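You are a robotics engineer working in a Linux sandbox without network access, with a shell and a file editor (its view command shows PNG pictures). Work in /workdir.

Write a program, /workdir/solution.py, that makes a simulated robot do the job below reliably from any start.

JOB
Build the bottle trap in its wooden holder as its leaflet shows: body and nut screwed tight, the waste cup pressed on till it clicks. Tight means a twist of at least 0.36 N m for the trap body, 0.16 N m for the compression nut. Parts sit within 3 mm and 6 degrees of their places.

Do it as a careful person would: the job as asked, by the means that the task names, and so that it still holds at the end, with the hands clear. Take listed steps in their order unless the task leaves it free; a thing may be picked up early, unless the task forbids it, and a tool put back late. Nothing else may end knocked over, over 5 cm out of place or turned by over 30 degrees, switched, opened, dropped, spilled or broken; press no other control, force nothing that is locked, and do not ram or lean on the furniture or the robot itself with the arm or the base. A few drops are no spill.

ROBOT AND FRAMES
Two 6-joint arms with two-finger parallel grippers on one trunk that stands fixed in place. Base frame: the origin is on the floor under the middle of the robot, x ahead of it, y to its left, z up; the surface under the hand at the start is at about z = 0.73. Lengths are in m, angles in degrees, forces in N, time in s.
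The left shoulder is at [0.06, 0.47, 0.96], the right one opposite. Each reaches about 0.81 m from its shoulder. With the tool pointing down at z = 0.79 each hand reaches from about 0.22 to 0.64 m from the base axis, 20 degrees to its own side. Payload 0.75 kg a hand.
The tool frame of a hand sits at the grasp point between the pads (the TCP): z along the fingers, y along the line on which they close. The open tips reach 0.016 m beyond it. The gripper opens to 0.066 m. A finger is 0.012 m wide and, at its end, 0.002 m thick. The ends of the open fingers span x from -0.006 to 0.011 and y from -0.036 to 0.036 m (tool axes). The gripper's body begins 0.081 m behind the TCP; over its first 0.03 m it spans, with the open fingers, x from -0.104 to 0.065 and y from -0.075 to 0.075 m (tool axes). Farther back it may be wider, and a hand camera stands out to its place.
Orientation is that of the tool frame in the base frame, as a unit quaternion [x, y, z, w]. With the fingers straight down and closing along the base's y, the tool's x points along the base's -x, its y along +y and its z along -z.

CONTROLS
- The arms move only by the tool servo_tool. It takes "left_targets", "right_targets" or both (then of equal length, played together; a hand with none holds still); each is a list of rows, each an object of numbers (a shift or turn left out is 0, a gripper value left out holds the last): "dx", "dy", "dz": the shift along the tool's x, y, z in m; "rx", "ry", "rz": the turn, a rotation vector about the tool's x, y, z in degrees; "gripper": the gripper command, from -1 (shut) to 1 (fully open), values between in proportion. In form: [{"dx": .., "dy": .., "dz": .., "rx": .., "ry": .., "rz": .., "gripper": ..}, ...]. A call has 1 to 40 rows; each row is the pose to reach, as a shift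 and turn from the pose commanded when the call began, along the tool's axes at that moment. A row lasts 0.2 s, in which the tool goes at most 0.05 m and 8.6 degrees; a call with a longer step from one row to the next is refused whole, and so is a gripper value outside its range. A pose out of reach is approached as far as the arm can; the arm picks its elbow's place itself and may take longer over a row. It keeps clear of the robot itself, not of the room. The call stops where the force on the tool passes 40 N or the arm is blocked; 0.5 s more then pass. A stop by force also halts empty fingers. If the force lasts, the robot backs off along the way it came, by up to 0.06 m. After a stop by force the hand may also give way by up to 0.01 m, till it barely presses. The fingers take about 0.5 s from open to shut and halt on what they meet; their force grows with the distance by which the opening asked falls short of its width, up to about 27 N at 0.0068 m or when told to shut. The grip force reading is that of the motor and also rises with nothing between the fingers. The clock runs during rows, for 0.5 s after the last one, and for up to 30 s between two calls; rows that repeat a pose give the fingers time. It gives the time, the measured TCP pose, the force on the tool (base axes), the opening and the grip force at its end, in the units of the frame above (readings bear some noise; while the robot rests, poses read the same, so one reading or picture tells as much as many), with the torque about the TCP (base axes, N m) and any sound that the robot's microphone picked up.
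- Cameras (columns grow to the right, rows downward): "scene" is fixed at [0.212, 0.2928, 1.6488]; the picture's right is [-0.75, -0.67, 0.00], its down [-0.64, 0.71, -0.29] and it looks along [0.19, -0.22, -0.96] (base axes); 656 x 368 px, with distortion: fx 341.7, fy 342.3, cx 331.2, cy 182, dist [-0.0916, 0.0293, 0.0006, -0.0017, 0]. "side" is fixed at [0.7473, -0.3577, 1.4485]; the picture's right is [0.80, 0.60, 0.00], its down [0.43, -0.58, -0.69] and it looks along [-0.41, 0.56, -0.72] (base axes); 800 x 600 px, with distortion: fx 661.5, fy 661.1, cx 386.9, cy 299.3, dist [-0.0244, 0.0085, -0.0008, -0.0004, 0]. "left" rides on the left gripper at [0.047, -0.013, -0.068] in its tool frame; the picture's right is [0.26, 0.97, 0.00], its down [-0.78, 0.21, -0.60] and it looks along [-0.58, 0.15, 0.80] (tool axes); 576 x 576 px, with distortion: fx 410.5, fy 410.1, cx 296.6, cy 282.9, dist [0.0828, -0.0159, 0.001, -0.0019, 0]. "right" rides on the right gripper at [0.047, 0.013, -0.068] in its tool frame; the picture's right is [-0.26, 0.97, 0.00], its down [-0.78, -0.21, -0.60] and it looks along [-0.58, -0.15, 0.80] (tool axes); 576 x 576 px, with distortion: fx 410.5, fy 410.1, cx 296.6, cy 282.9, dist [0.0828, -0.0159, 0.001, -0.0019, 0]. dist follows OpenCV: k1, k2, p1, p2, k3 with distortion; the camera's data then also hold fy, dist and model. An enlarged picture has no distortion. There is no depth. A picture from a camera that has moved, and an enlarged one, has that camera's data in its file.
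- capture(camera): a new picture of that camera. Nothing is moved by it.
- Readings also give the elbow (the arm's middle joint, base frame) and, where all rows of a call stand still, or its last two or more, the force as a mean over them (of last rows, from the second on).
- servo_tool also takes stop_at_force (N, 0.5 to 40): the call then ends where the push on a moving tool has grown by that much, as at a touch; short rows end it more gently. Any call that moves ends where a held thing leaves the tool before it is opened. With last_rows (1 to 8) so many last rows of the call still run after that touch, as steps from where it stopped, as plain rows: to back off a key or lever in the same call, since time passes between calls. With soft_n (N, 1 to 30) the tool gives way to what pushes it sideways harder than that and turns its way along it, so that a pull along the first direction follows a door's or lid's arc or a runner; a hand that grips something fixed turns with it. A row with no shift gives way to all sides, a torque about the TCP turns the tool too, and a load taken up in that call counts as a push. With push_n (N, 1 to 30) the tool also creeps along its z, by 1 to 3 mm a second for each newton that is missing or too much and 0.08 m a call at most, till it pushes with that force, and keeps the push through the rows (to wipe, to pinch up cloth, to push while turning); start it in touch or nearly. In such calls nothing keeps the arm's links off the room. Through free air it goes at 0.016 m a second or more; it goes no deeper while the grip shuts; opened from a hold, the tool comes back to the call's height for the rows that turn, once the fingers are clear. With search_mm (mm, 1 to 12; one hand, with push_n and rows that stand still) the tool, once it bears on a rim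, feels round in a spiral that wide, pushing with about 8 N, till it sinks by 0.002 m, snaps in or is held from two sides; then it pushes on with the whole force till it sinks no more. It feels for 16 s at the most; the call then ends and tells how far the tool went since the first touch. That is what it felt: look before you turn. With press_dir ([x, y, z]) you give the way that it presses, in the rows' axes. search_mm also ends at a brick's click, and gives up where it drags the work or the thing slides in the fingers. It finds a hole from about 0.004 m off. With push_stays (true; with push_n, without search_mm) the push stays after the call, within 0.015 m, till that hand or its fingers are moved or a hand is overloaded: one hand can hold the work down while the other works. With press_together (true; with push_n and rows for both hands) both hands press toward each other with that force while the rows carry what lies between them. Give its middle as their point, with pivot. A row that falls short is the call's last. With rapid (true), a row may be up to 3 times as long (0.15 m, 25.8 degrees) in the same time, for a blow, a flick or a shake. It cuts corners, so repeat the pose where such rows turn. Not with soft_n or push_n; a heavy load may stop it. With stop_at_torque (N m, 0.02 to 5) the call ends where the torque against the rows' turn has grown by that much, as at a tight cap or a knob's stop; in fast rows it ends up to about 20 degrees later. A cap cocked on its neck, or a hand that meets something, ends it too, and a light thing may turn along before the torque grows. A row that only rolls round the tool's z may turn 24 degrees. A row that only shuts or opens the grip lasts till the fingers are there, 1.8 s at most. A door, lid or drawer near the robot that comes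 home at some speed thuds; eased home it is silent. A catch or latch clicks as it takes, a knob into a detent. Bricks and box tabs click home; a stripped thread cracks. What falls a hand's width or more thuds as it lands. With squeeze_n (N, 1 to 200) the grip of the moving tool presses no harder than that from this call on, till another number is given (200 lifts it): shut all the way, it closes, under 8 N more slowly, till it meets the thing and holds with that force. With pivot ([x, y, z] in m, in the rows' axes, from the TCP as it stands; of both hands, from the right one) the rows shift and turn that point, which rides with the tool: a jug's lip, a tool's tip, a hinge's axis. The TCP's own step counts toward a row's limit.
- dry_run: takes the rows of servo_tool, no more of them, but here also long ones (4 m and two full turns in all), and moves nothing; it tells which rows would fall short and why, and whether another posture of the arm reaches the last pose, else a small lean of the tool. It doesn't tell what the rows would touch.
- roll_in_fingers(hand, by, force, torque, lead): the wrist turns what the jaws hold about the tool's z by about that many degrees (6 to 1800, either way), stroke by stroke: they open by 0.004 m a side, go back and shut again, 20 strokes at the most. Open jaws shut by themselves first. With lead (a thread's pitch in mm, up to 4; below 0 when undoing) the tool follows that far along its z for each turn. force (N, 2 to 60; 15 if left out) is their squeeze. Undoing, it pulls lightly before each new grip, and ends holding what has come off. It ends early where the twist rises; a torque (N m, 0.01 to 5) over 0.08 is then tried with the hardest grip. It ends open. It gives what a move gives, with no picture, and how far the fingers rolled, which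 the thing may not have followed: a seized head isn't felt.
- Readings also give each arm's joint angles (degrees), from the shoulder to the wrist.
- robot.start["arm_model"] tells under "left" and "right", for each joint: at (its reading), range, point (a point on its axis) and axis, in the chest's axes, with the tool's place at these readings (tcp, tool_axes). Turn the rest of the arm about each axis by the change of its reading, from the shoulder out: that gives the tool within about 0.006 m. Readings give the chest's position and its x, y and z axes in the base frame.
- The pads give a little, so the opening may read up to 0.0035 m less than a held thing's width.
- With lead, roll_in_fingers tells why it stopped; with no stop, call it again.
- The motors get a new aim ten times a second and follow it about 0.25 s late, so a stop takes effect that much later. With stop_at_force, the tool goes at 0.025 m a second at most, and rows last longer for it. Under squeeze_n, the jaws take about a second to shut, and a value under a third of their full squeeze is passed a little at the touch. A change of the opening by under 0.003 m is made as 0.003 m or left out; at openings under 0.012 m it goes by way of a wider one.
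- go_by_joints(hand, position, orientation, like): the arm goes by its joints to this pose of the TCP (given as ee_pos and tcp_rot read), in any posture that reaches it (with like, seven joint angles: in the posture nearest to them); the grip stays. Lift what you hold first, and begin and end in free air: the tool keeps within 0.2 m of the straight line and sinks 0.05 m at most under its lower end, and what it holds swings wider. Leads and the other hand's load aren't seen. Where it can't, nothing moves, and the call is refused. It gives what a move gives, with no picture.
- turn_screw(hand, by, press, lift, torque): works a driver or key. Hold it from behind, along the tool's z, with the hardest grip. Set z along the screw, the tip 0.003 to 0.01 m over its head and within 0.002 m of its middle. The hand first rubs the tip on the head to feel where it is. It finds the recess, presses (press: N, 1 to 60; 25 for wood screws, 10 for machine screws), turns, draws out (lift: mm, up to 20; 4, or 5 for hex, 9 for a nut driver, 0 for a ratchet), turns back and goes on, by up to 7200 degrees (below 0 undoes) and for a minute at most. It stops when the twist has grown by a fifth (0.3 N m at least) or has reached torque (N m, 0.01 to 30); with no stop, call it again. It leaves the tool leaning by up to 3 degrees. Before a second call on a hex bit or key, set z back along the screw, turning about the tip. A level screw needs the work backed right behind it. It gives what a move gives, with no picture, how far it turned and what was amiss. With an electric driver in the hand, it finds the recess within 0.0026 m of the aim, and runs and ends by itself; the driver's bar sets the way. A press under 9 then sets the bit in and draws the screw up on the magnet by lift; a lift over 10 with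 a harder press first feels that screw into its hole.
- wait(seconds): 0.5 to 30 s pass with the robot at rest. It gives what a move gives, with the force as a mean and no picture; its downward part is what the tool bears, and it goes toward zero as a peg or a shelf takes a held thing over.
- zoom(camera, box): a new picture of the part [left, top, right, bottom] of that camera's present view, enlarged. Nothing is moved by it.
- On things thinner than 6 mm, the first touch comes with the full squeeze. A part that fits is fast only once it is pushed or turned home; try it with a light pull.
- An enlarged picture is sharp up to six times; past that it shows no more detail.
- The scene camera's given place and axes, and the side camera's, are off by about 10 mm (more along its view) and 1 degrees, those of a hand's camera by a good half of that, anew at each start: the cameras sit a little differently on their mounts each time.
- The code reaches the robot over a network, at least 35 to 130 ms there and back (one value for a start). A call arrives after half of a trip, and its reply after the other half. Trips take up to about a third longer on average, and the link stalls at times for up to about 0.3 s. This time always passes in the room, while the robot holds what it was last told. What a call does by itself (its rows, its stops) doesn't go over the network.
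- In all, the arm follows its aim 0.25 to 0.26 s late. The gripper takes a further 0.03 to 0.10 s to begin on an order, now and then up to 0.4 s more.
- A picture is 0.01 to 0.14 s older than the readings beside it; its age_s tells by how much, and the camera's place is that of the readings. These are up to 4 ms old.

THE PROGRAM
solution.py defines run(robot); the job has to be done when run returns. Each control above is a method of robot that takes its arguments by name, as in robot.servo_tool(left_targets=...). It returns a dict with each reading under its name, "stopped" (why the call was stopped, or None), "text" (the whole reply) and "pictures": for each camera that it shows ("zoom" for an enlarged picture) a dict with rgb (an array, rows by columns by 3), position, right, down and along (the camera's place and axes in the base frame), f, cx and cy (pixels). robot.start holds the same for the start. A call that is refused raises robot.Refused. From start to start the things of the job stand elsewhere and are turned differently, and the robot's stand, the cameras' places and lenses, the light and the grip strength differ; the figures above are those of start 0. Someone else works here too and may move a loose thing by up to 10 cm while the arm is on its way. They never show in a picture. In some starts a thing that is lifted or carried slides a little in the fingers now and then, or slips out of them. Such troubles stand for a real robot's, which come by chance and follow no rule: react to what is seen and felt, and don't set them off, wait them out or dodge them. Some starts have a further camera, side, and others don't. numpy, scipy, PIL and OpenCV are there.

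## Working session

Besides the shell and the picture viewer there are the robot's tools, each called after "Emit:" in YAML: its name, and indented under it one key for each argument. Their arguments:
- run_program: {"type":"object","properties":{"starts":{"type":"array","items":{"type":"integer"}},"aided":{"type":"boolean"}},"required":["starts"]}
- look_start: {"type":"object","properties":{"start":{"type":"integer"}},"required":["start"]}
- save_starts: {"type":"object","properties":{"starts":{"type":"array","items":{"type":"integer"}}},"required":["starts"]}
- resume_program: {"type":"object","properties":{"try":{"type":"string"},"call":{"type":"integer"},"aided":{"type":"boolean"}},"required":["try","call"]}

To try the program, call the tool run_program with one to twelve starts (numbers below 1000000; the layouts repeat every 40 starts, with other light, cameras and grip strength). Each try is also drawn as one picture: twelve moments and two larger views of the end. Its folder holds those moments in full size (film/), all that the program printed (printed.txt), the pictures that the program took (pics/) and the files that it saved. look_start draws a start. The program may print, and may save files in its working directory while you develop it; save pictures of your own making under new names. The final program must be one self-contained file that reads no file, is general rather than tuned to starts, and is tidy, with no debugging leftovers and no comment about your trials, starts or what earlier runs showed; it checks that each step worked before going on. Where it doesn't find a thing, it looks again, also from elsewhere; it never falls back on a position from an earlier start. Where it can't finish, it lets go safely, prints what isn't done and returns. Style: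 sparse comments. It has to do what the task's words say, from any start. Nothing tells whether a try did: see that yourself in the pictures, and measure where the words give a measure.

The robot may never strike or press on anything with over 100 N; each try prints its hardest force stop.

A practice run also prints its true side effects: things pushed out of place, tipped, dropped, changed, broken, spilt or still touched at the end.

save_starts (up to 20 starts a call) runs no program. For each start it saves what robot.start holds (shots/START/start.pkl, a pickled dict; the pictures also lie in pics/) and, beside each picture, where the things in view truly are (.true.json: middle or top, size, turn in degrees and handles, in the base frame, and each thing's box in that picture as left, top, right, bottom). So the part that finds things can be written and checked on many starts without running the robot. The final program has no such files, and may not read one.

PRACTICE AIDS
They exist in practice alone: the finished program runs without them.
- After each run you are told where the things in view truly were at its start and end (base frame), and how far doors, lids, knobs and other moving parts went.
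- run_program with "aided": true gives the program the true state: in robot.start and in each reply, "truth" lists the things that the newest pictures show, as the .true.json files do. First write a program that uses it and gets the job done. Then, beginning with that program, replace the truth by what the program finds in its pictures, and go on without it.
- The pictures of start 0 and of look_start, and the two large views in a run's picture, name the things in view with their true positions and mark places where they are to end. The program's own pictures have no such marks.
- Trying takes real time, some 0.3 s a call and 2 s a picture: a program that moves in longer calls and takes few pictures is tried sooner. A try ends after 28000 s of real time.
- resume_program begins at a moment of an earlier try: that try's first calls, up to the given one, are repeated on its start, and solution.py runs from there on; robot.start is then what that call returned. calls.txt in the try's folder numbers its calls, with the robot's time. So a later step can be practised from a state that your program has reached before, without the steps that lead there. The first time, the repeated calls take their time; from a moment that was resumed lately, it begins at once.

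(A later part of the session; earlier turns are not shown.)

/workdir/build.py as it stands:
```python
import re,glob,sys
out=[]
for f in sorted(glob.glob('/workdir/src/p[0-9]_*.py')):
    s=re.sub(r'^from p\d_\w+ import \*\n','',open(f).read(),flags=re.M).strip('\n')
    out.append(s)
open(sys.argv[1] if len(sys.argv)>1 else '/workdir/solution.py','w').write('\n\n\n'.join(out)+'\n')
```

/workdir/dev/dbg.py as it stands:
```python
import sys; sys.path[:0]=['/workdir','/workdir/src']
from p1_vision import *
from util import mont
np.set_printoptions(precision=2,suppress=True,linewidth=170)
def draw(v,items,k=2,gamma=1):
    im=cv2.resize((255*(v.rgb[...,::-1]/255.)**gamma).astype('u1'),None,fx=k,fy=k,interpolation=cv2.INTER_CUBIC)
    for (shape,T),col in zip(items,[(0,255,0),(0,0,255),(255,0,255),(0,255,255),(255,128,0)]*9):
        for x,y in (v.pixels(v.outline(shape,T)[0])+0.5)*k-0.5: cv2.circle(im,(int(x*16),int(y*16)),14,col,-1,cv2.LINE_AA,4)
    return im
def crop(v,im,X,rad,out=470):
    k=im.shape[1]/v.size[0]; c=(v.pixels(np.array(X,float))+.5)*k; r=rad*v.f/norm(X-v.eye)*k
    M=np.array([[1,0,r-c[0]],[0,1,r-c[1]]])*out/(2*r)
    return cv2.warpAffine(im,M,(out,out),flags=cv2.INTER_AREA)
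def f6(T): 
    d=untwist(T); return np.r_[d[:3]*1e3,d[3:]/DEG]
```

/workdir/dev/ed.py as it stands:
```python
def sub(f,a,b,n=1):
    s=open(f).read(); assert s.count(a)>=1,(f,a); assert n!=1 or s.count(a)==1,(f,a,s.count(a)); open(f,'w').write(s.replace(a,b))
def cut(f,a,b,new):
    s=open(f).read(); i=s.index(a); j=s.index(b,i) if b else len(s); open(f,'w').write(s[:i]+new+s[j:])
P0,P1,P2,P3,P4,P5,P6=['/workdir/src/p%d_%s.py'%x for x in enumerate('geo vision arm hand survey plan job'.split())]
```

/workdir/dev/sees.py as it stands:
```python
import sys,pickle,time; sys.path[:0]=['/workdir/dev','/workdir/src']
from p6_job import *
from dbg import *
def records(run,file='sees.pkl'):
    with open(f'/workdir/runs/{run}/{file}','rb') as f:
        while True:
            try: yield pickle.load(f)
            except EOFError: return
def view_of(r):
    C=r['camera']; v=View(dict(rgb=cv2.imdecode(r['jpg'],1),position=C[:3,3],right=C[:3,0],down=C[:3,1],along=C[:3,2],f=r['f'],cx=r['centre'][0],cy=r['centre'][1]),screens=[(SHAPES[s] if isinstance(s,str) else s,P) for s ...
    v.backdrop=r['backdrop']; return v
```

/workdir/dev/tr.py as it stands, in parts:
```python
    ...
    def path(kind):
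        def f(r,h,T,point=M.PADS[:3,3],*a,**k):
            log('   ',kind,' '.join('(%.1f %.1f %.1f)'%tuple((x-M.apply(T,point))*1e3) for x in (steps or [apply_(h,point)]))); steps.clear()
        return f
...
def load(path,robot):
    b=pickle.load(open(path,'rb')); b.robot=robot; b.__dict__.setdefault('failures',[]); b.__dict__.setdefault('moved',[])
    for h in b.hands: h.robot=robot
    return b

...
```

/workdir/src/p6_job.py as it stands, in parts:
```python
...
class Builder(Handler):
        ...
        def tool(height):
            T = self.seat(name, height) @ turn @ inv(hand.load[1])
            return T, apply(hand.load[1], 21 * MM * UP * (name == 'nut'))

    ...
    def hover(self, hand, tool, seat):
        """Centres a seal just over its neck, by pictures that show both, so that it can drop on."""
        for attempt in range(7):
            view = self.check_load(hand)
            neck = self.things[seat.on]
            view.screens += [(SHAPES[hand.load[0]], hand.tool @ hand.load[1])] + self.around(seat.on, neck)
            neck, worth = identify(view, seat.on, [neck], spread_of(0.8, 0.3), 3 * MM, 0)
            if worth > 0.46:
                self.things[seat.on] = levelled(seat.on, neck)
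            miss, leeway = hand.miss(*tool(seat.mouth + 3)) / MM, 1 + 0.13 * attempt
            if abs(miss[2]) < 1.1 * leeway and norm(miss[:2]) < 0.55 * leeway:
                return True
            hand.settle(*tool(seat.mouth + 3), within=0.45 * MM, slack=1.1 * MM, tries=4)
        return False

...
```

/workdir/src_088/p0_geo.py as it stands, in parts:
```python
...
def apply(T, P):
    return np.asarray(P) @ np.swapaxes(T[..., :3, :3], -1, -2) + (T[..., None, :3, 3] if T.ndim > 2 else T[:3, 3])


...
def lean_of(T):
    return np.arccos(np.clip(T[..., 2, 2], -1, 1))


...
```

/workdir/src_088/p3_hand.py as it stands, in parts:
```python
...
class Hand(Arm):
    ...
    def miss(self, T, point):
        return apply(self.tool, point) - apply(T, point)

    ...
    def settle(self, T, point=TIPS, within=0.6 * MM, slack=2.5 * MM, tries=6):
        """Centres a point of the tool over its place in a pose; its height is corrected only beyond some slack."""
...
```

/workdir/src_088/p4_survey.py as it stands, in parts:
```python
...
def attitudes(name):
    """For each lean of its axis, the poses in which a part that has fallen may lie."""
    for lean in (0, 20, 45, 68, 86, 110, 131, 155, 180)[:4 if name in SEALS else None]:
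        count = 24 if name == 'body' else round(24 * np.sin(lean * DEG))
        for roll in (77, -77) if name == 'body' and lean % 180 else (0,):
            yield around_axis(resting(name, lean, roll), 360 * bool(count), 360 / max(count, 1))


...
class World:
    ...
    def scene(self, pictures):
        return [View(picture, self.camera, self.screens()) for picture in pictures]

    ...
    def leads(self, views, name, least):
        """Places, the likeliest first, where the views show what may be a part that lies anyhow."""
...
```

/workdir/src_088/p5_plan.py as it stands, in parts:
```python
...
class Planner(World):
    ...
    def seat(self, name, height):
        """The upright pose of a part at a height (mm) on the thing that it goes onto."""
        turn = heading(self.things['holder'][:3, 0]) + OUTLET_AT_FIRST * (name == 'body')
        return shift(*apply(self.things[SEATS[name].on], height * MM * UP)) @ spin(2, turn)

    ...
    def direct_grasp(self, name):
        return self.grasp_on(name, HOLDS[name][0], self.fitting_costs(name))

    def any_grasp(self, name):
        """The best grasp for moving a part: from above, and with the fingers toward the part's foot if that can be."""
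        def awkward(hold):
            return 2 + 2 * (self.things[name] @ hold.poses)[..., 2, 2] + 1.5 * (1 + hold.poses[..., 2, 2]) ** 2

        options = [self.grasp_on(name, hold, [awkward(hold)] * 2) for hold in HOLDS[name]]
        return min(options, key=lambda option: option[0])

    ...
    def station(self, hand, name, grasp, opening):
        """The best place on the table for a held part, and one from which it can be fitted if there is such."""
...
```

Emit:
run_program:
  starts: [61,62,63,68]

```text
start 61: the program ran to its end; ended at 4145 s after 2683 calls; force stops 0; side effects: none; picture: runs/089_start61/film.png
truly, at the start (base frame, m): trap bowl middle [0.61, 0.071, 0.76], turned 151.0 degrees; bowl seal middle [0.344, 0.08, 0.746], turned -90.0 degrees; inlet tube middle [0.453, -0.164, 0.782], turned 63.0 degrees; tube seal middle [0.344, 0.0, 0.747], turned -90.0 degrees; basket strainer middle [0.429, 0.232, 0.744], turned -126.0 degrees; trap body middle [0.612, 0.233, 0.756], turned 78.0 degrees; compression nut middle [0.351, -0.144, 0.742], turned 46.0 degrees; waste cup middle [0.477, -0.068, 0.749], turned 101.0 degrees; seal rest middle [0.344, 0.045, 0.737], turned 0.0 degrees; soap tank middle [0.36, 0.36, 0.753], turned -90.0 degrees; drip dish middle [0.445, 0.36, 0.738], turned -90.0 degrees; tube stand middle [0.575, -0.085, 0.747], turned -90.0 degrees; bristle head middle [0.54, 0.36, 0.749], turned -90.0 degrees; tank cap middle [0.615, 0.36, 0.739], turned -90.0 degrees; plate divider middle [0.425, -0.53, 0.778], turned -90.0 degrees; plate divider middle [0.465, -0.53, 0.778], turned -90.0 degrees
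truly, at the end (base frame, m): trap bowl middle [0.485, 0.041, 0.768], turned 90.0 degrees; bowl seal middle [0.344, 0.079, 0.746], turned -90.0 degrees; inlet tube middle [0.225, -0.439, 0.749], turned 90.0 degrees; tube seal middle [0.496, 0.068, 0.835], turned 157.0 degrees; basket strainer middle [0.429, 0.232, 0.744], turned -126.0 degrees; trap body middle [0.488, 0.029, 0.826], turned -76.0 degrees; compression nut middle [0.351, -0.144, 0.742], turned 46.0 degrees; waste cup middle [0.477, -0.068, 0.749], turned 101.0 degrees; plate divider middle [0.425, -0.53, 0.778], turned -90.0 degrees; green tea towel middle [0.451, 0.709, 0.754], its own corners [[0.445, 0.727, 0.733], [0.538, 0.599, 0.745], [0.37, 0.635, 0.733], [0.41, 0.843, 0.733]], 23% lying open; plate divider middle [0.465, -0.53, 0.778], turned -90.0 degrees; plate divider middle [0.505, -0.53, 0.778], turned -90.0 degrees
R 3.0 att 6 neck 0.55 xy 0.6 z 2.7 table -> [67.6  0.3  0. ]
Trouble: the left arm was stopped: stopped in row 7 (left hand): the held thing left the tool; the commanded pose is now the measured one
Trouble: the left arm was stopped: stopped in row 2 (left hand): the held thing left the tool; the commanded pose is now the measured one
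R 2.0 att 1 neck 0.69 xy 0.3 z 1.2 table -> [67.5  0.8  0. ]
Trouble: the left arm was stopped: stopped in row 10 (left hand): the held thing left the tool; the commanded pose is now the measured one
Trouble: the tube seal is not where it should be
Trouble: the tube seal is not where it was
Trouble: the tube seal is not where it should be
Trouble: the tube seal is not where it should be
Trouble: the tube seal is not where it should be
Trouble: the tube seal is not where it should be
Trouble: the tube seal is not where it was
Trouble: the tube seal is not where it should be
Trouble: the tube seal is nowhere to be seen
Trouble: the tube seal is nowhere to be seen
Trouble: the tube seal is nowhere to be seen
Trouble: the tube seal is nowhere to be seen
Trouble: the tube seal is nowhere to be seen
Trouble: the tube seal is not where it was
Trouble: the tube seal is not where it should be
Trouble: the tube seal is nowhere to be seen
Trouble: the tube seal is nowhere to be seen
Trouble: the tube seal is not where it was
Trouble: the tube seal is not where it was
Trouble: the tube seal is not where it was
Trouble: the tube seal is not where it was
Trouble: the tube seal is not where it was
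Trouble: the tube seal is not where it was
Trouble: the tube seal is not where it was
Trouble: the tube seal is not where it should be
Trouble: the tube seal is nowhere to be seen
Trouble: the tube seal is nowhere to be seen
Trouble: the tube seal is nowhere to be seen
Trouble: the tube seal is nowhere to be seen

start 62: the program ran to its end; ended at 5839 s after 3461 calls; force stops 0; side effects: none; picture: runs/089_start62/film.png
truly, at the start (base frame, m): trap bowl middle [0.412, -0.111, 0.76], turned -153.0 degrees; bowl seal middle [0.268, 0.103, 0.746], turned -67.0 degrees; inlet tube middle [0.586, 0.059, 0.782], turned -108.0 degrees; tube seal middle [0.298, 0.029, 0.747], turned -67.0 degrees; basket strainer middle [0.299, 0.237, 0.744], turned 172.0 degrees; trap body middle [0.462, 0.198, 0.756], turned 27.0 degrees; compression nut middle [0.559, -0.168, 0.742], turned 37.0 degrees; waste cup middle [0.311, -0.097, 0.749], turned 81.0 degrees; seal rest middle [0.281, 0.07, 0.737], turned 23.0 degrees; tube stand middle [0.525, -0.085, 0.747], turned -90.0 degrees; soap tank middle [0.31, 0.36, 0.753], turned -90.0 degrees; drip dish middle [0.395, 0.36, 0.738], turned -90.0 degrees; bristle head middle [0.49, 0.36, 0.749], turned -90.0 degrees; plate divider middle [0.375, -0.53, 0.778], turned -90.0 degrees; plate divider middle [0.415, -0.53, 0.778], turned -90.0 degrees; plate divider middle [0.455, -0.53, 0.778], turned -90.0 degrees
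truly, at the end (base frame, m): trap bowl middle [0.435, 0.04, 0.768], turned -90.0 degrees; bowl seal middle [0.268, 0.104, 0.746], turned -67.0 degrees; inlet tube middle [0.434, 0.041, 0.853], turned -130.0 degrees; tube seal middle [0.636, 0.329, 0.75], turned 69.0 degrees; basket strainer middle [0.299, 0.237, 0.744], turned 172.0 degrees; trap body middle [0.437, 0.029, 0.826], turned -79.0 degrees; compression nut middle [0.559, -0.168, 0.742], turned 37.0 degrees; waste cup middle [0.311, -0.097, 0.749], turned 81.0 degrees; plate divider middle [0.375, -0.53, 0.778], turned -90.0 degrees; green tea towel middle [0.401, 0.709, 0.754], its own corners [[0.395, 0.727, 0.733], [0.489, 0.599, 0.745], [0.32, 0.634, 0.733], [0.361, 0.842, 0.733]], 23% lying open; plate divider middle [0.415, -0.53, 0.778], turned -90.0 degrees; plate divider middle [0.455, -0.53, 0.778], turned -90.0 degrees; plate divider middle [0.495, -0.53, 0.778], turned -90.0 degrees; divider block middle [0.455, -0.53, 0.741], turned -90.0 degrees; soap tank middle [0.31, 0.36, 0.753], turned -90.0 degrees
R 3.0 att 1 neck 0.75 xy 0.3 z 2.8 table -> [67.5  0.4  0. ]
Trouble: the left arm was stopped: stopped in row 1 (left hand): the held thing left the tool; the commanded pose is now the measured one
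R 2.0 att 1 neck 0.53 xy 0.4 z 2.8 stack -> [67.5  0.2  0. ]
Trouble: the left arm was stopped: stopped in row 13 (left hand): the held thing left the tool; the commanded pose is now the measured one
Trouble: the tube seal is nowhere to be seen
Trouble: the tube seal is nowhere to be seen
Trouble: the tube seal is nowhere to be seen
Trouble: the tube seal is nowhere to be seen
Trouble: the tube seal is nowhere to be seen
Trouble: the tube seal is nowhere to be seen
Trouble: the tube seal is nowhere to be seen
Trouble: the tube seal is nowhere to be seen
Trouble: the tube seal is nowhere to be seen
Trouble: the tube seal is nowhere to be seen
Trouble: the tube seal is nowhere to be seen
Trouble: the tube seal is nowhere to be seen
Trouble: the tube seal is nowhere to be seen
Trouble: the tube seal is nowhere to be seen
Trouble: the tube seal is nowhere to be seen
Trouble: the tube seal is nowhere to be seen
Trouble: the tube seal is nowhere to be seen
Trouble: the tube seal is nowhere to be seen
Trouble: the tube seal is nowhere to be seen
Trouble: the tube seal is nowhere to be seen
Trouble: the tube seal is nowhere to be seen
Trouble: the tube seal is nowhere to be seen
Trouble: the tube seal is nowhere to be seen
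Trouble: the tube seal is nowhere to be seen
Trouble: the tube seal is nowhere to be seen
Trouble: the tube seal is nowhere to be seen
Trouble: the tube seal is nowhere to be seen
Trouble: the tube seal is nowhere to be seen
Trouble: the tube seal is nowhere to be seen

start 63: the program ran to its end; ended at 2308 s after 1711 calls; force stops 0; side effects: none; picture: runs/089_start63/film.png
truly, at the start (base frame, m): trap bowl middle [0.403, 0.094, 0.76], turned 97.0 degrees; bowl seal middle [0.299, 0.004, 0.746], turned -112.0 degrees; inlet tube middle [0.569, -0.135, 0.782], turned -30.0 degrees; tube seal middle [0.269, -0.07, 0.747], turned -112.0 degrees; basket strainer middle [0.501, 0.007, 0.744], turned 119.0 degrees; trap body middle [0.544, 0.106, 0.756], turned -13.0 degrees; compression nut middle [0.42, -0.269, 0.742], turned -59.0 degrees; waste cup middle [0.333, -0.275, 0.749], turned -81.0 degrees; seal rest middle [0.286, -0.028, 0.737], turned -22.0 degrees; soap tank middle [0.31, 0.21, 0.753], turned -90.0 degrees; drip dish middle [0.395, 0.21, 0.738], turned -90.0 degrees; tube stand middle [0.525, -0.235, 0.747], turned -90.0 degrees; bristle head middle [0.49, 0.21, 0.749], turned -90.0 degrees; tank cap middle [0.565, 0.21, 0.739], turned -90.0 degrees; trap leaflet middle [0.761, -0.119, 0.863], turned -91.0 degrees
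truly, at the end (base frame, m): trap bowl middle [0.435, -0.11, 0.768], turned 28.0 degrees; bowl seal middle [0.299, 0.005, 0.746], turned -112.0 degrees; inlet tube middle [0.435, -0.111, 0.853], turned -24.0 degrees; tube seal middle [0.435, -0.111, 0.902], turned 174.0 degrees; basket strainer middle [0.501, 0.007, 0.744], turned 119.0 degrees; trap body middle [0.437, -0.122, 0.826], turned -78.0 degrees; compression nut middle [0.42, -0.269, 0.742], turned -59.0 degrees; waste cup middle [0.333, -0.275, 0.749], turned -81.0 degrees; plate divider middle [0.375, -0.68, 0.778], turned -90.0 degrees; plate divider middle [0.415, -0.68, 0.778], turned -90.0 degrees; plate divider middle [0.455, -0.68, 0.778], turned -90.0 degrees; green tea towel middle [0.401, 0.559, 0.754], its own corners [[0.395, 0.577, 0.733], [0.489, 0.449, 0.745], [0.32, 0.484, 0.733], [0.361, 0.692, 0.733]], 23% lying open; plate divider middle [0.495, -0.68, 0.778], turned -90.0 degrees; divider block middle [0.455, -0.68, 0.741], turned -90.0 degrees; plate divider middle [0.535, -0.68, 0.778], turned -90.0 degrees
R 3.0 att 1 neck 0.83 xy 0.4 z 2.3 table -> [98.   0.4 18.9]
Trouble: the right arm was stopped: stopped in row 1 (right hand): the held thing left the tool; the commanded pose is now the measured one
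Trouble: the tube seal is not where it was
Trouble: the tube seal is not where it was
Trouble: the right arm was stopped: stopped in row 9 (right hand): the held thing left the tool; the commanded pose is now the measured one
R 2.0 att 1 neck 0.85 xy 0.1 z 1.3 stack -> [67.6  0.3  0. ]
Trouble: the right arm was stopped: stopped in row 1 (right hand): the held thing left the tool; the commanded pose is now the measured one
Trouble: the tube seal is not where it was
R 4.5 att 2 neck 0.87 xy 0.5 z 3.6 table -> [96.8  0.9 18.4]
R 3.0 att 0 neck 0.83 xy 0.1 z 3.5 stack -> [97.3  0.1 14.9]
Trouble: the tube seal is not where it was
R 2.0 att 2 neck 0.83 xy 0.0 z 1.4 table -> [67.4  0.4  4.9]
Trouble: the right arm was stopped: stopped in row 1 (right hand): the held thing left the tool; the commanded pose is now the measured one
R 4.5 att 4 neck 0.87 xy 0.4 z 4.6 stack -> [98.3  0.3 13.1]
Trouble: the right arm was stopped: stopped in row 9 (right hand): the held thing left the tool; the commanded pose is now the measured one
R 3.0 att 1 neck 0.83 xy 0.4 z 2.2 stack -> [67.3  0.1  0. ]
Trouble: the right arm was stopped: stopped in row 1 (right hand): the held thing left the tool; the commanded pose is now the measured one
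Trouble: the tube seal is not where it was
Trouble: the right arm was stopped: stopped in row 9 (right hand): the held thing left the tool; the commanded pose is now the measured one
Trouble: the tube seal is not where it was
R 4.5 att 2 neck 0.82 xy 0.3 z 4.0 stack -> [95.9  0.2  8.9]
Trouble: the right arm was stopped: stopped in row 5 (right hand): the held thing left the tool; the commanded pose is now the measured one
Trouble: the right arm was stopped: stopped in row 6 (right hand): the held thing left the tool; the commanded pose is now the measured one
Trouble: the tube seal is not where it was
Trouble: the right arm was stopped: stopped in row 1 (right hand): the held thing left the tool; the commanded pose is now the measured one
Trouble: the tube seal is not where it was
R 3.0 att 6 neck 0.85 xy 0.5 z 1.1 table -> [97.7  0.5 11.6]

start 68: the program ran to its end; ended at 3660 s after 2227 calls; force stops 0; side effects: none; picture: runs/089_start68/film.png
truly, at the start (base frame, m): trap bowl middle [0.485, 0.14, 0.76], turned 51.0 degrees; bowl seal middle [0.341, 0.055, 0.746], turned -69.0 degrees; inlet tube middle [0.634, 0.071, 0.782], turned 103.0 degrees; tube seal middle [0.37, -0.019, 0.747], turned -69.0 degrees; basket strainer middle [0.374, 0.251, 0.744], turned -2.0 degrees; trap body middle [0.491, 0.25, 0.756], turned -164.0 degrees; compression nut middle [0.538, -0.172, 0.742], turned -33.0 degrees; waste cup middle [0.417, -0.152, 0.749], turned -27.0 degrees; seal rest middle [0.354, 0.023, 0.737], turned 21.0 degrees; soap tank middle [0.36, 0.36, 0.753], turned -90.0 degrees; drip dish middle [0.445, 0.36, 0.738], turned -90.0 degrees; bristle head middle [0.54, 0.36, 0.749], turned -90.0 degrees; tube stand middle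 [0.575, -0.085, 0.747], turned -90.0 degrees; tank cap middle [0.615, 0.36, 0.739], turned -90.0 degrees
truly, at the end (base frame, m): trap bowl middle [0.543, 0.054, 0.774], turned 135.0 degrees; bowl seal middle [0.342, 0.055, 0.746], turned -69.0 degrees; inlet tube middle [0.606, 0.12, 0.754], turned 140.0 degrees; tube seal middle [0.489, 0.033, 0.753], turned 30.0 degrees; basket strainer middle [0.374, 0.251, 0.744], turned -2.0 degrees; trap body middle [0.59, 0.086, 0.759], turned -48.0 degrees; compression nut middle [0.538, -0.172, 0.742], turned -33.0 degrees; waste cup middle [0.417, -0.152, 0.749], turned -27.0 degrees; plate divider middle [0.425, -0.53, 0.778], turned -90.0 degrees; green tea towel middle [0.451, 0.709, 0.754], its own corners [[0.445, 0.727, 0.733], [0.539, 0.599, 0.745], [0.37, 0.634, 0.733], [0.411, 0.842, 0.733]], 23% lying open; plate divider middle [0.465, -0.53, 0.778], turned -90.0 degrees; plate divider middle [0.505, -0.53, 0.778], turned -90.0 degrees; divider block middle [0.505, -0.53, 0.741], turned -90.0 degrees; soap tank middle [0.36, 0.36, 0.753], turned -90.0 degrees
R 3.0 att 0 neck 0.59 xy 0.5 z 3.6 table -> [99.2  2.3 21.7]
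R 2.0 att 5 neck 0.89 xy 0.9 z 2.8 stack -> [98.   0.4 13.3]
Trouble: the left arm was stopped: stopped in row 8 (left hand): the held thing left the tool; the commanded pose is now the measured one
R 4.5 att 3 neck 0.65 xy 0.5 z 4.1 table -> [98.9  0.5 17.1]
R 3.0 att 1 neck 0.55 xy 0.4 z 2.4 stack -> [98.8  1.1 16. ]
R 2.0 att 6 neck 0.90 xy 0.3 z 2.6 stack -> [97.3  0.5 13.4]
Trouble: the fingers missed the tube seal
Trouble: the left arm was stopped: stopped in row 16 (left hand): the held thing left the tool; the commanded pose is now the measured one
Trouble: the left arm was stopped: stopped in row 2 (left hand): the held thing left the tool; the commanded pose is now the measured one
Trouble: the tube seal is not where it was
Trouble: the tube seal is not where it should be
Trouble: the tube seal is nowhere to be seen
Trouble: the tube seal is nowhere to be seen
Trouble: the tube seal is nowhere to be seen
Trouble: the tube seal is nowhere to be seen
Trouble: the tube seal is nowhere to be seen
Trouble: the tube seal is nowhere to be seen
Trouble: the tube seal is nowhere to be seen
Trouble: the tube seal is nowhere to be seen
Trouble: the tube seal is nowhere to be seen
Trouble: the tube seal is nowhere to be seen
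Trouble: the tube seal is nowhere to be seen
Trouble: the tube seal is nowhere to be seen
Trouble: the tube seal is nowhere to be seen
Trouble: the tube seal is nowhere to be seen
Trouble: the tube seal is nowhere to be seen
Trouble: the tube seal is nowhere to be seen
```

```bash
cd /workdir && python build.py >/dev/null; ls runs/089_start62/film | tail -4; grep -n "see FAIL\|see examine\|seek" runs/089_start62/log.txt | sed -n '12,40p' | cut -c1-120
```

```text
08_3656s.png
09_4269s.png
10_5252s.png
11_5839s.png
156:  see FAIL examine tube seal 0.64 101 #38
158:  see examine tube seal d [ 2.3  0.3  3.4 -4.7 48.4 26.3] at [410.1  49.3 900.1] lean 48.2 0.90 190 sh 0.89 #39 col 
182:  see examine tube seal d [  0.3  -0.1 -40.3   0.1  -0.6  -0. ] at [407.2  48.3 869.4] lean 0.2 0.83 256 sh 0.63 #48
184:  see examine tube seal d [ 0.  -0.   0.2  0.  -0.1  0. ] at [407.2  48.2 869.6] lean 0.1 0.84 270 sh 0.62 #49 col 1
203:seek tube seal t=851 c=535
204:  see FAIL examine tube seal 0.20 95 #53
205:  see FAIL examine tube seal 0.09 156 #54
206:  see FAIL examine tube seal 0.26 99 #55
208:  see FAIL examine tube seal 0.89 98 #56
209:  see FAIL examine tube seal 0.74 55 #57
210:  see FAIL examine tube seal 0.68 57 #58
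212:  see FAIL examine tube seal 0.59 119 #59
213:  see FAIL examine tube seal 0.61 117 #60
214:  see FAIL examine tube seal 0.88 24 #61
215:  see FAIL examine tube seal 0.59 175 #62
216:  see FAIL examine tube seal 0.63 176 #63
217:  see FAIL examine tube seal 0.59 177 #64
218:  see FAIL examine tube seal 0.62 176 #65
219:  see FAIL examine tube seal 0.41 146 #66
220:  see FAIL examine tube seal 0.59 145 #67
226:seek tube seal t=1051 c=644
227:  see FAIL examine tube seal 0.60 173 #68
228:  see FAIL examine tube seal 0.73 179 #69
229:  see FAIL examine tube seal 0.88 49 #70
230:  see FAIL examine tube seal 0.75 60 #71
231:  see FAIL examine tube seal 0.68 72 #72
233:  see FAIL examine tube seal 0.61 119 #73
234:  see FAIL examine tube seal 0.62 140 #74
235:  see FAIL examine tube seal 0.88 24 #75
```

View /workdir/runs/089_start62/film.png

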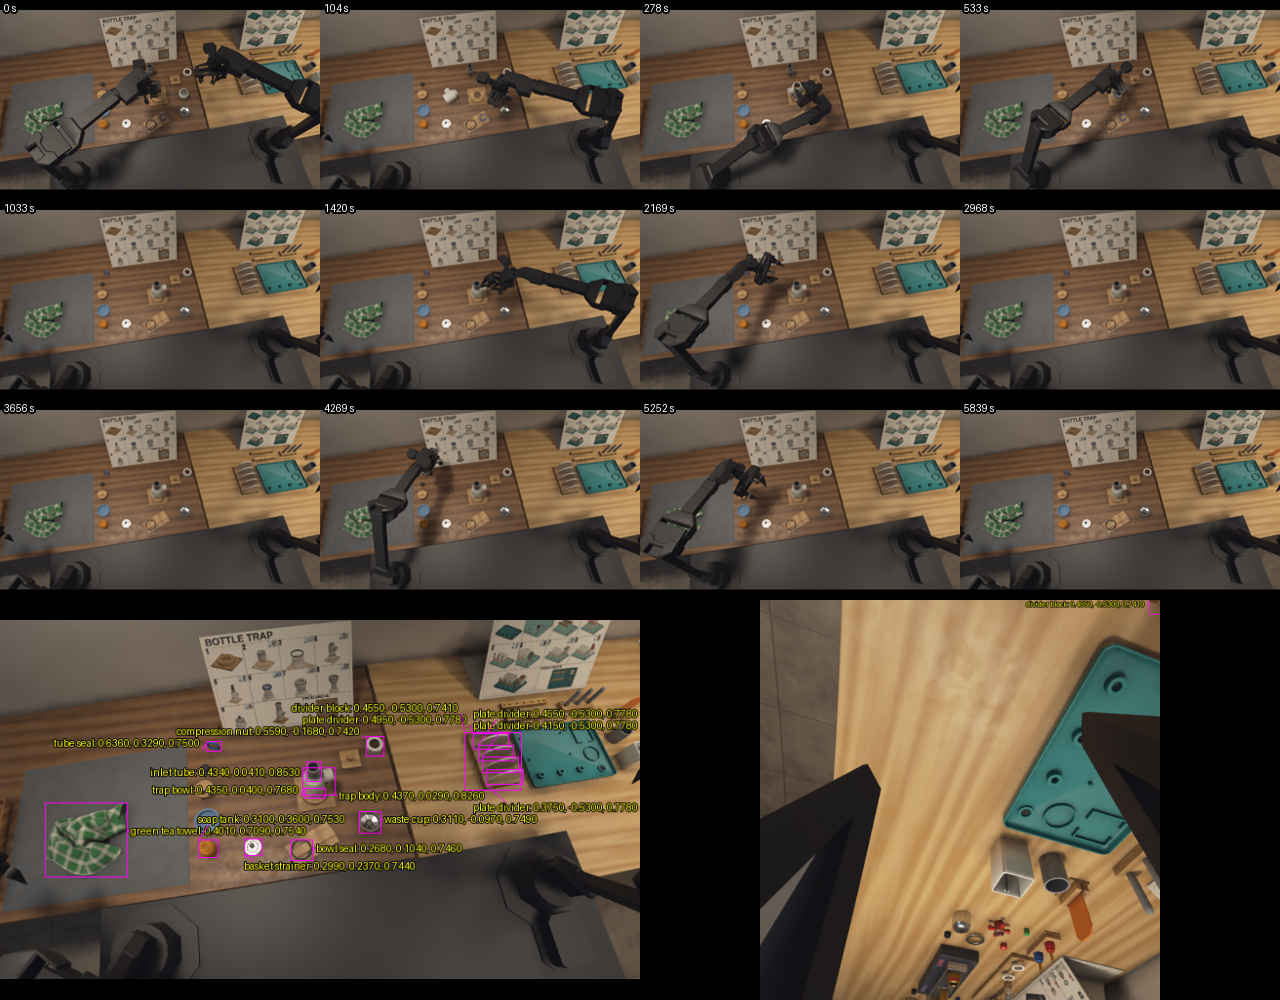

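```bash
cd /workdir && cat > e.py <<'E'
import sys,re; sys.path[:0]=['dev']
from ed import *
sub(P4,"[:4 if name in SEALS else None]","[:5 if name in SEALS else None]")
sub(P6,"miss, leeway = hand.miss(*tool(seat.mouth + 3)) / MM, 1 + 0.13 * attempt","miss, leeway = hand.miss(*tool(seat.mouth + 2.2)) / MM, 1 + 0.13 * attempt")
sub(P6,"if abs(miss[2]) < 1.1 * leeway and","if abs(miss[2]) < leeway and")
sub(P6,"hand.settle(*tool(seat.mouth + 3), within=0.45 * MM, slack=1.1 * MM, tries=4)","hand.settle(*tool(seat.mouth + 2.2), within=0.45 * MM, slack=MM, tries=4)")
E
python e.py; grep "^checkpoint" runs/089_start62/log.txt | sed -n '1,9p' | tr '\n' ';'; cat > t68.py <<'E'
import sys,glob,json,re; sys.path[:0]=['dev','src']
from sees import *
import tr
run='089_start62'; name='tube seal'
def pic(f):
    d=json.load(open(f[:-4]+'.json')); d['rgb']=cv2.imread(f)[...,::-1].copy(); return d
b=tr.load(f'runs/{run}/{sys.argv[1]}.pkl',None); c=int(sys.argv[1][7:])
start=json.load(open(f'runs/{run}/pics/000_scene.json'))
fs=[f for n in range(c+10,c+45) for f in glob.glob(f'runs/{run}/pics/%03d_zoom.png'%n)]
p=[x for x in map(pic,fs) if norm(np.array(x['position'])-start['position'])<.002]; print(len(p))
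b.things.pop(name,None); t=time.time()
L=list(islice(b.leads(b.scene(p),name,0.36),4)); print('%.0fs'%(time.time()-t),[(apply(T,MIDDLE[name])*1e3).round().tolist()+[round(lean_of(T)/DEG)] for T in L], b.things['holder'][:3,3])
b.things[name]=L[0]; cost,hand,hold,grasp=b.any_grasp(name); print('direct',b.direct_grasp(name)[0],'any',cost,hand.side,hold.width,180-lean_of(L[0]@grasp)/DEG)
T=b.station(hand,name,grasp,0.02); print('station',T[:3,3],lean_of(T)/DEG)
pickle.dump(L[0],open('/tmp/edge.pkl','wb'))
E
python t68.py $(grep "^checkpoint trouble" runs/089_start62/log.txt | sed -n 3p | awk '{print $2}')
```

```text
checkpoint cal call 74;checkpoint bowl call 122;checkpoint body call 312;checkpoint tube call 370;checkpoint trouble436 call 436;checkpoint trouble525 call 525;checkpoint trouble633 call 633;checkpoint trouble834 call 834;checkpoint trouble936 call 936;0Traceback (most recent call last):
  File "/workdir/t68.py", line 12, in <module>
    L=list(islice(b.leads(b.scene(p),name,0.36),4)); print('%.0fs'%(time.time()-t),[(apply(T,MIDDLE[name])*1e3).round().tolist()+[round(lean_of(T)/DEG)] for T in L], b.things['holder'][:3,3])
  File "/workdir/src/p4_survey.py", line 254, in leads
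    fine, coarse = from_above(views, 0.6 * MM), from_above(views, 1.3 * MM)
                   ~~~~~~~~~~^^^^^^^^^^^^^^^^^
  File "/workdir/src/p4_survey.py", line 53, in from_above
    eye, (rows, columns) = views[0].eye, (EXTENT / cell).astype(int)
                           ~~~~~^^^
IndexError: list index out of range
```

```bash
cd /workdir && wc -l src/*.py && ls runs | tail -20 && cat build.py && ls runs/089_start62/pics | head -5 && ls runs/089_start62/pics | wc -l
```

```text
   85 src/p0_geo.py
  373 src/p1_vision.py
  193 src/p2_arm.py
  130 src/p3_hand.py
  282 src/p4_survey.py
  311 src/p5_plan.py
  507 src/p6_job.py
 1881 total
084_start28
084_start29
085_start29
085_start63
085_start68
085_start69
086_start29
087_start29
088_start109
088_start60
088_start61
088_start62
088_start64
088_start65
088_start66
088_start67
089_start61
089_start62
089_start63
089_start68
import re,glob,sys
out=[]
for f in sorted(glob.glob('/workdir/src/p[0-9]_*.py')):
    s=re.sub(r'^from p\d_\w+ import \*\n','',open(f).read(),flags=re.M).strip('\n')
    out.append(s)
open(sys.argv[1] if len(sys.argv)>1 else '/workdir/solution.py','w').write('\n\n\n'.join(out)+'\n')
000_left.json
000_left.png
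000_right.json
000_right.png
000_scene.json
2496
```

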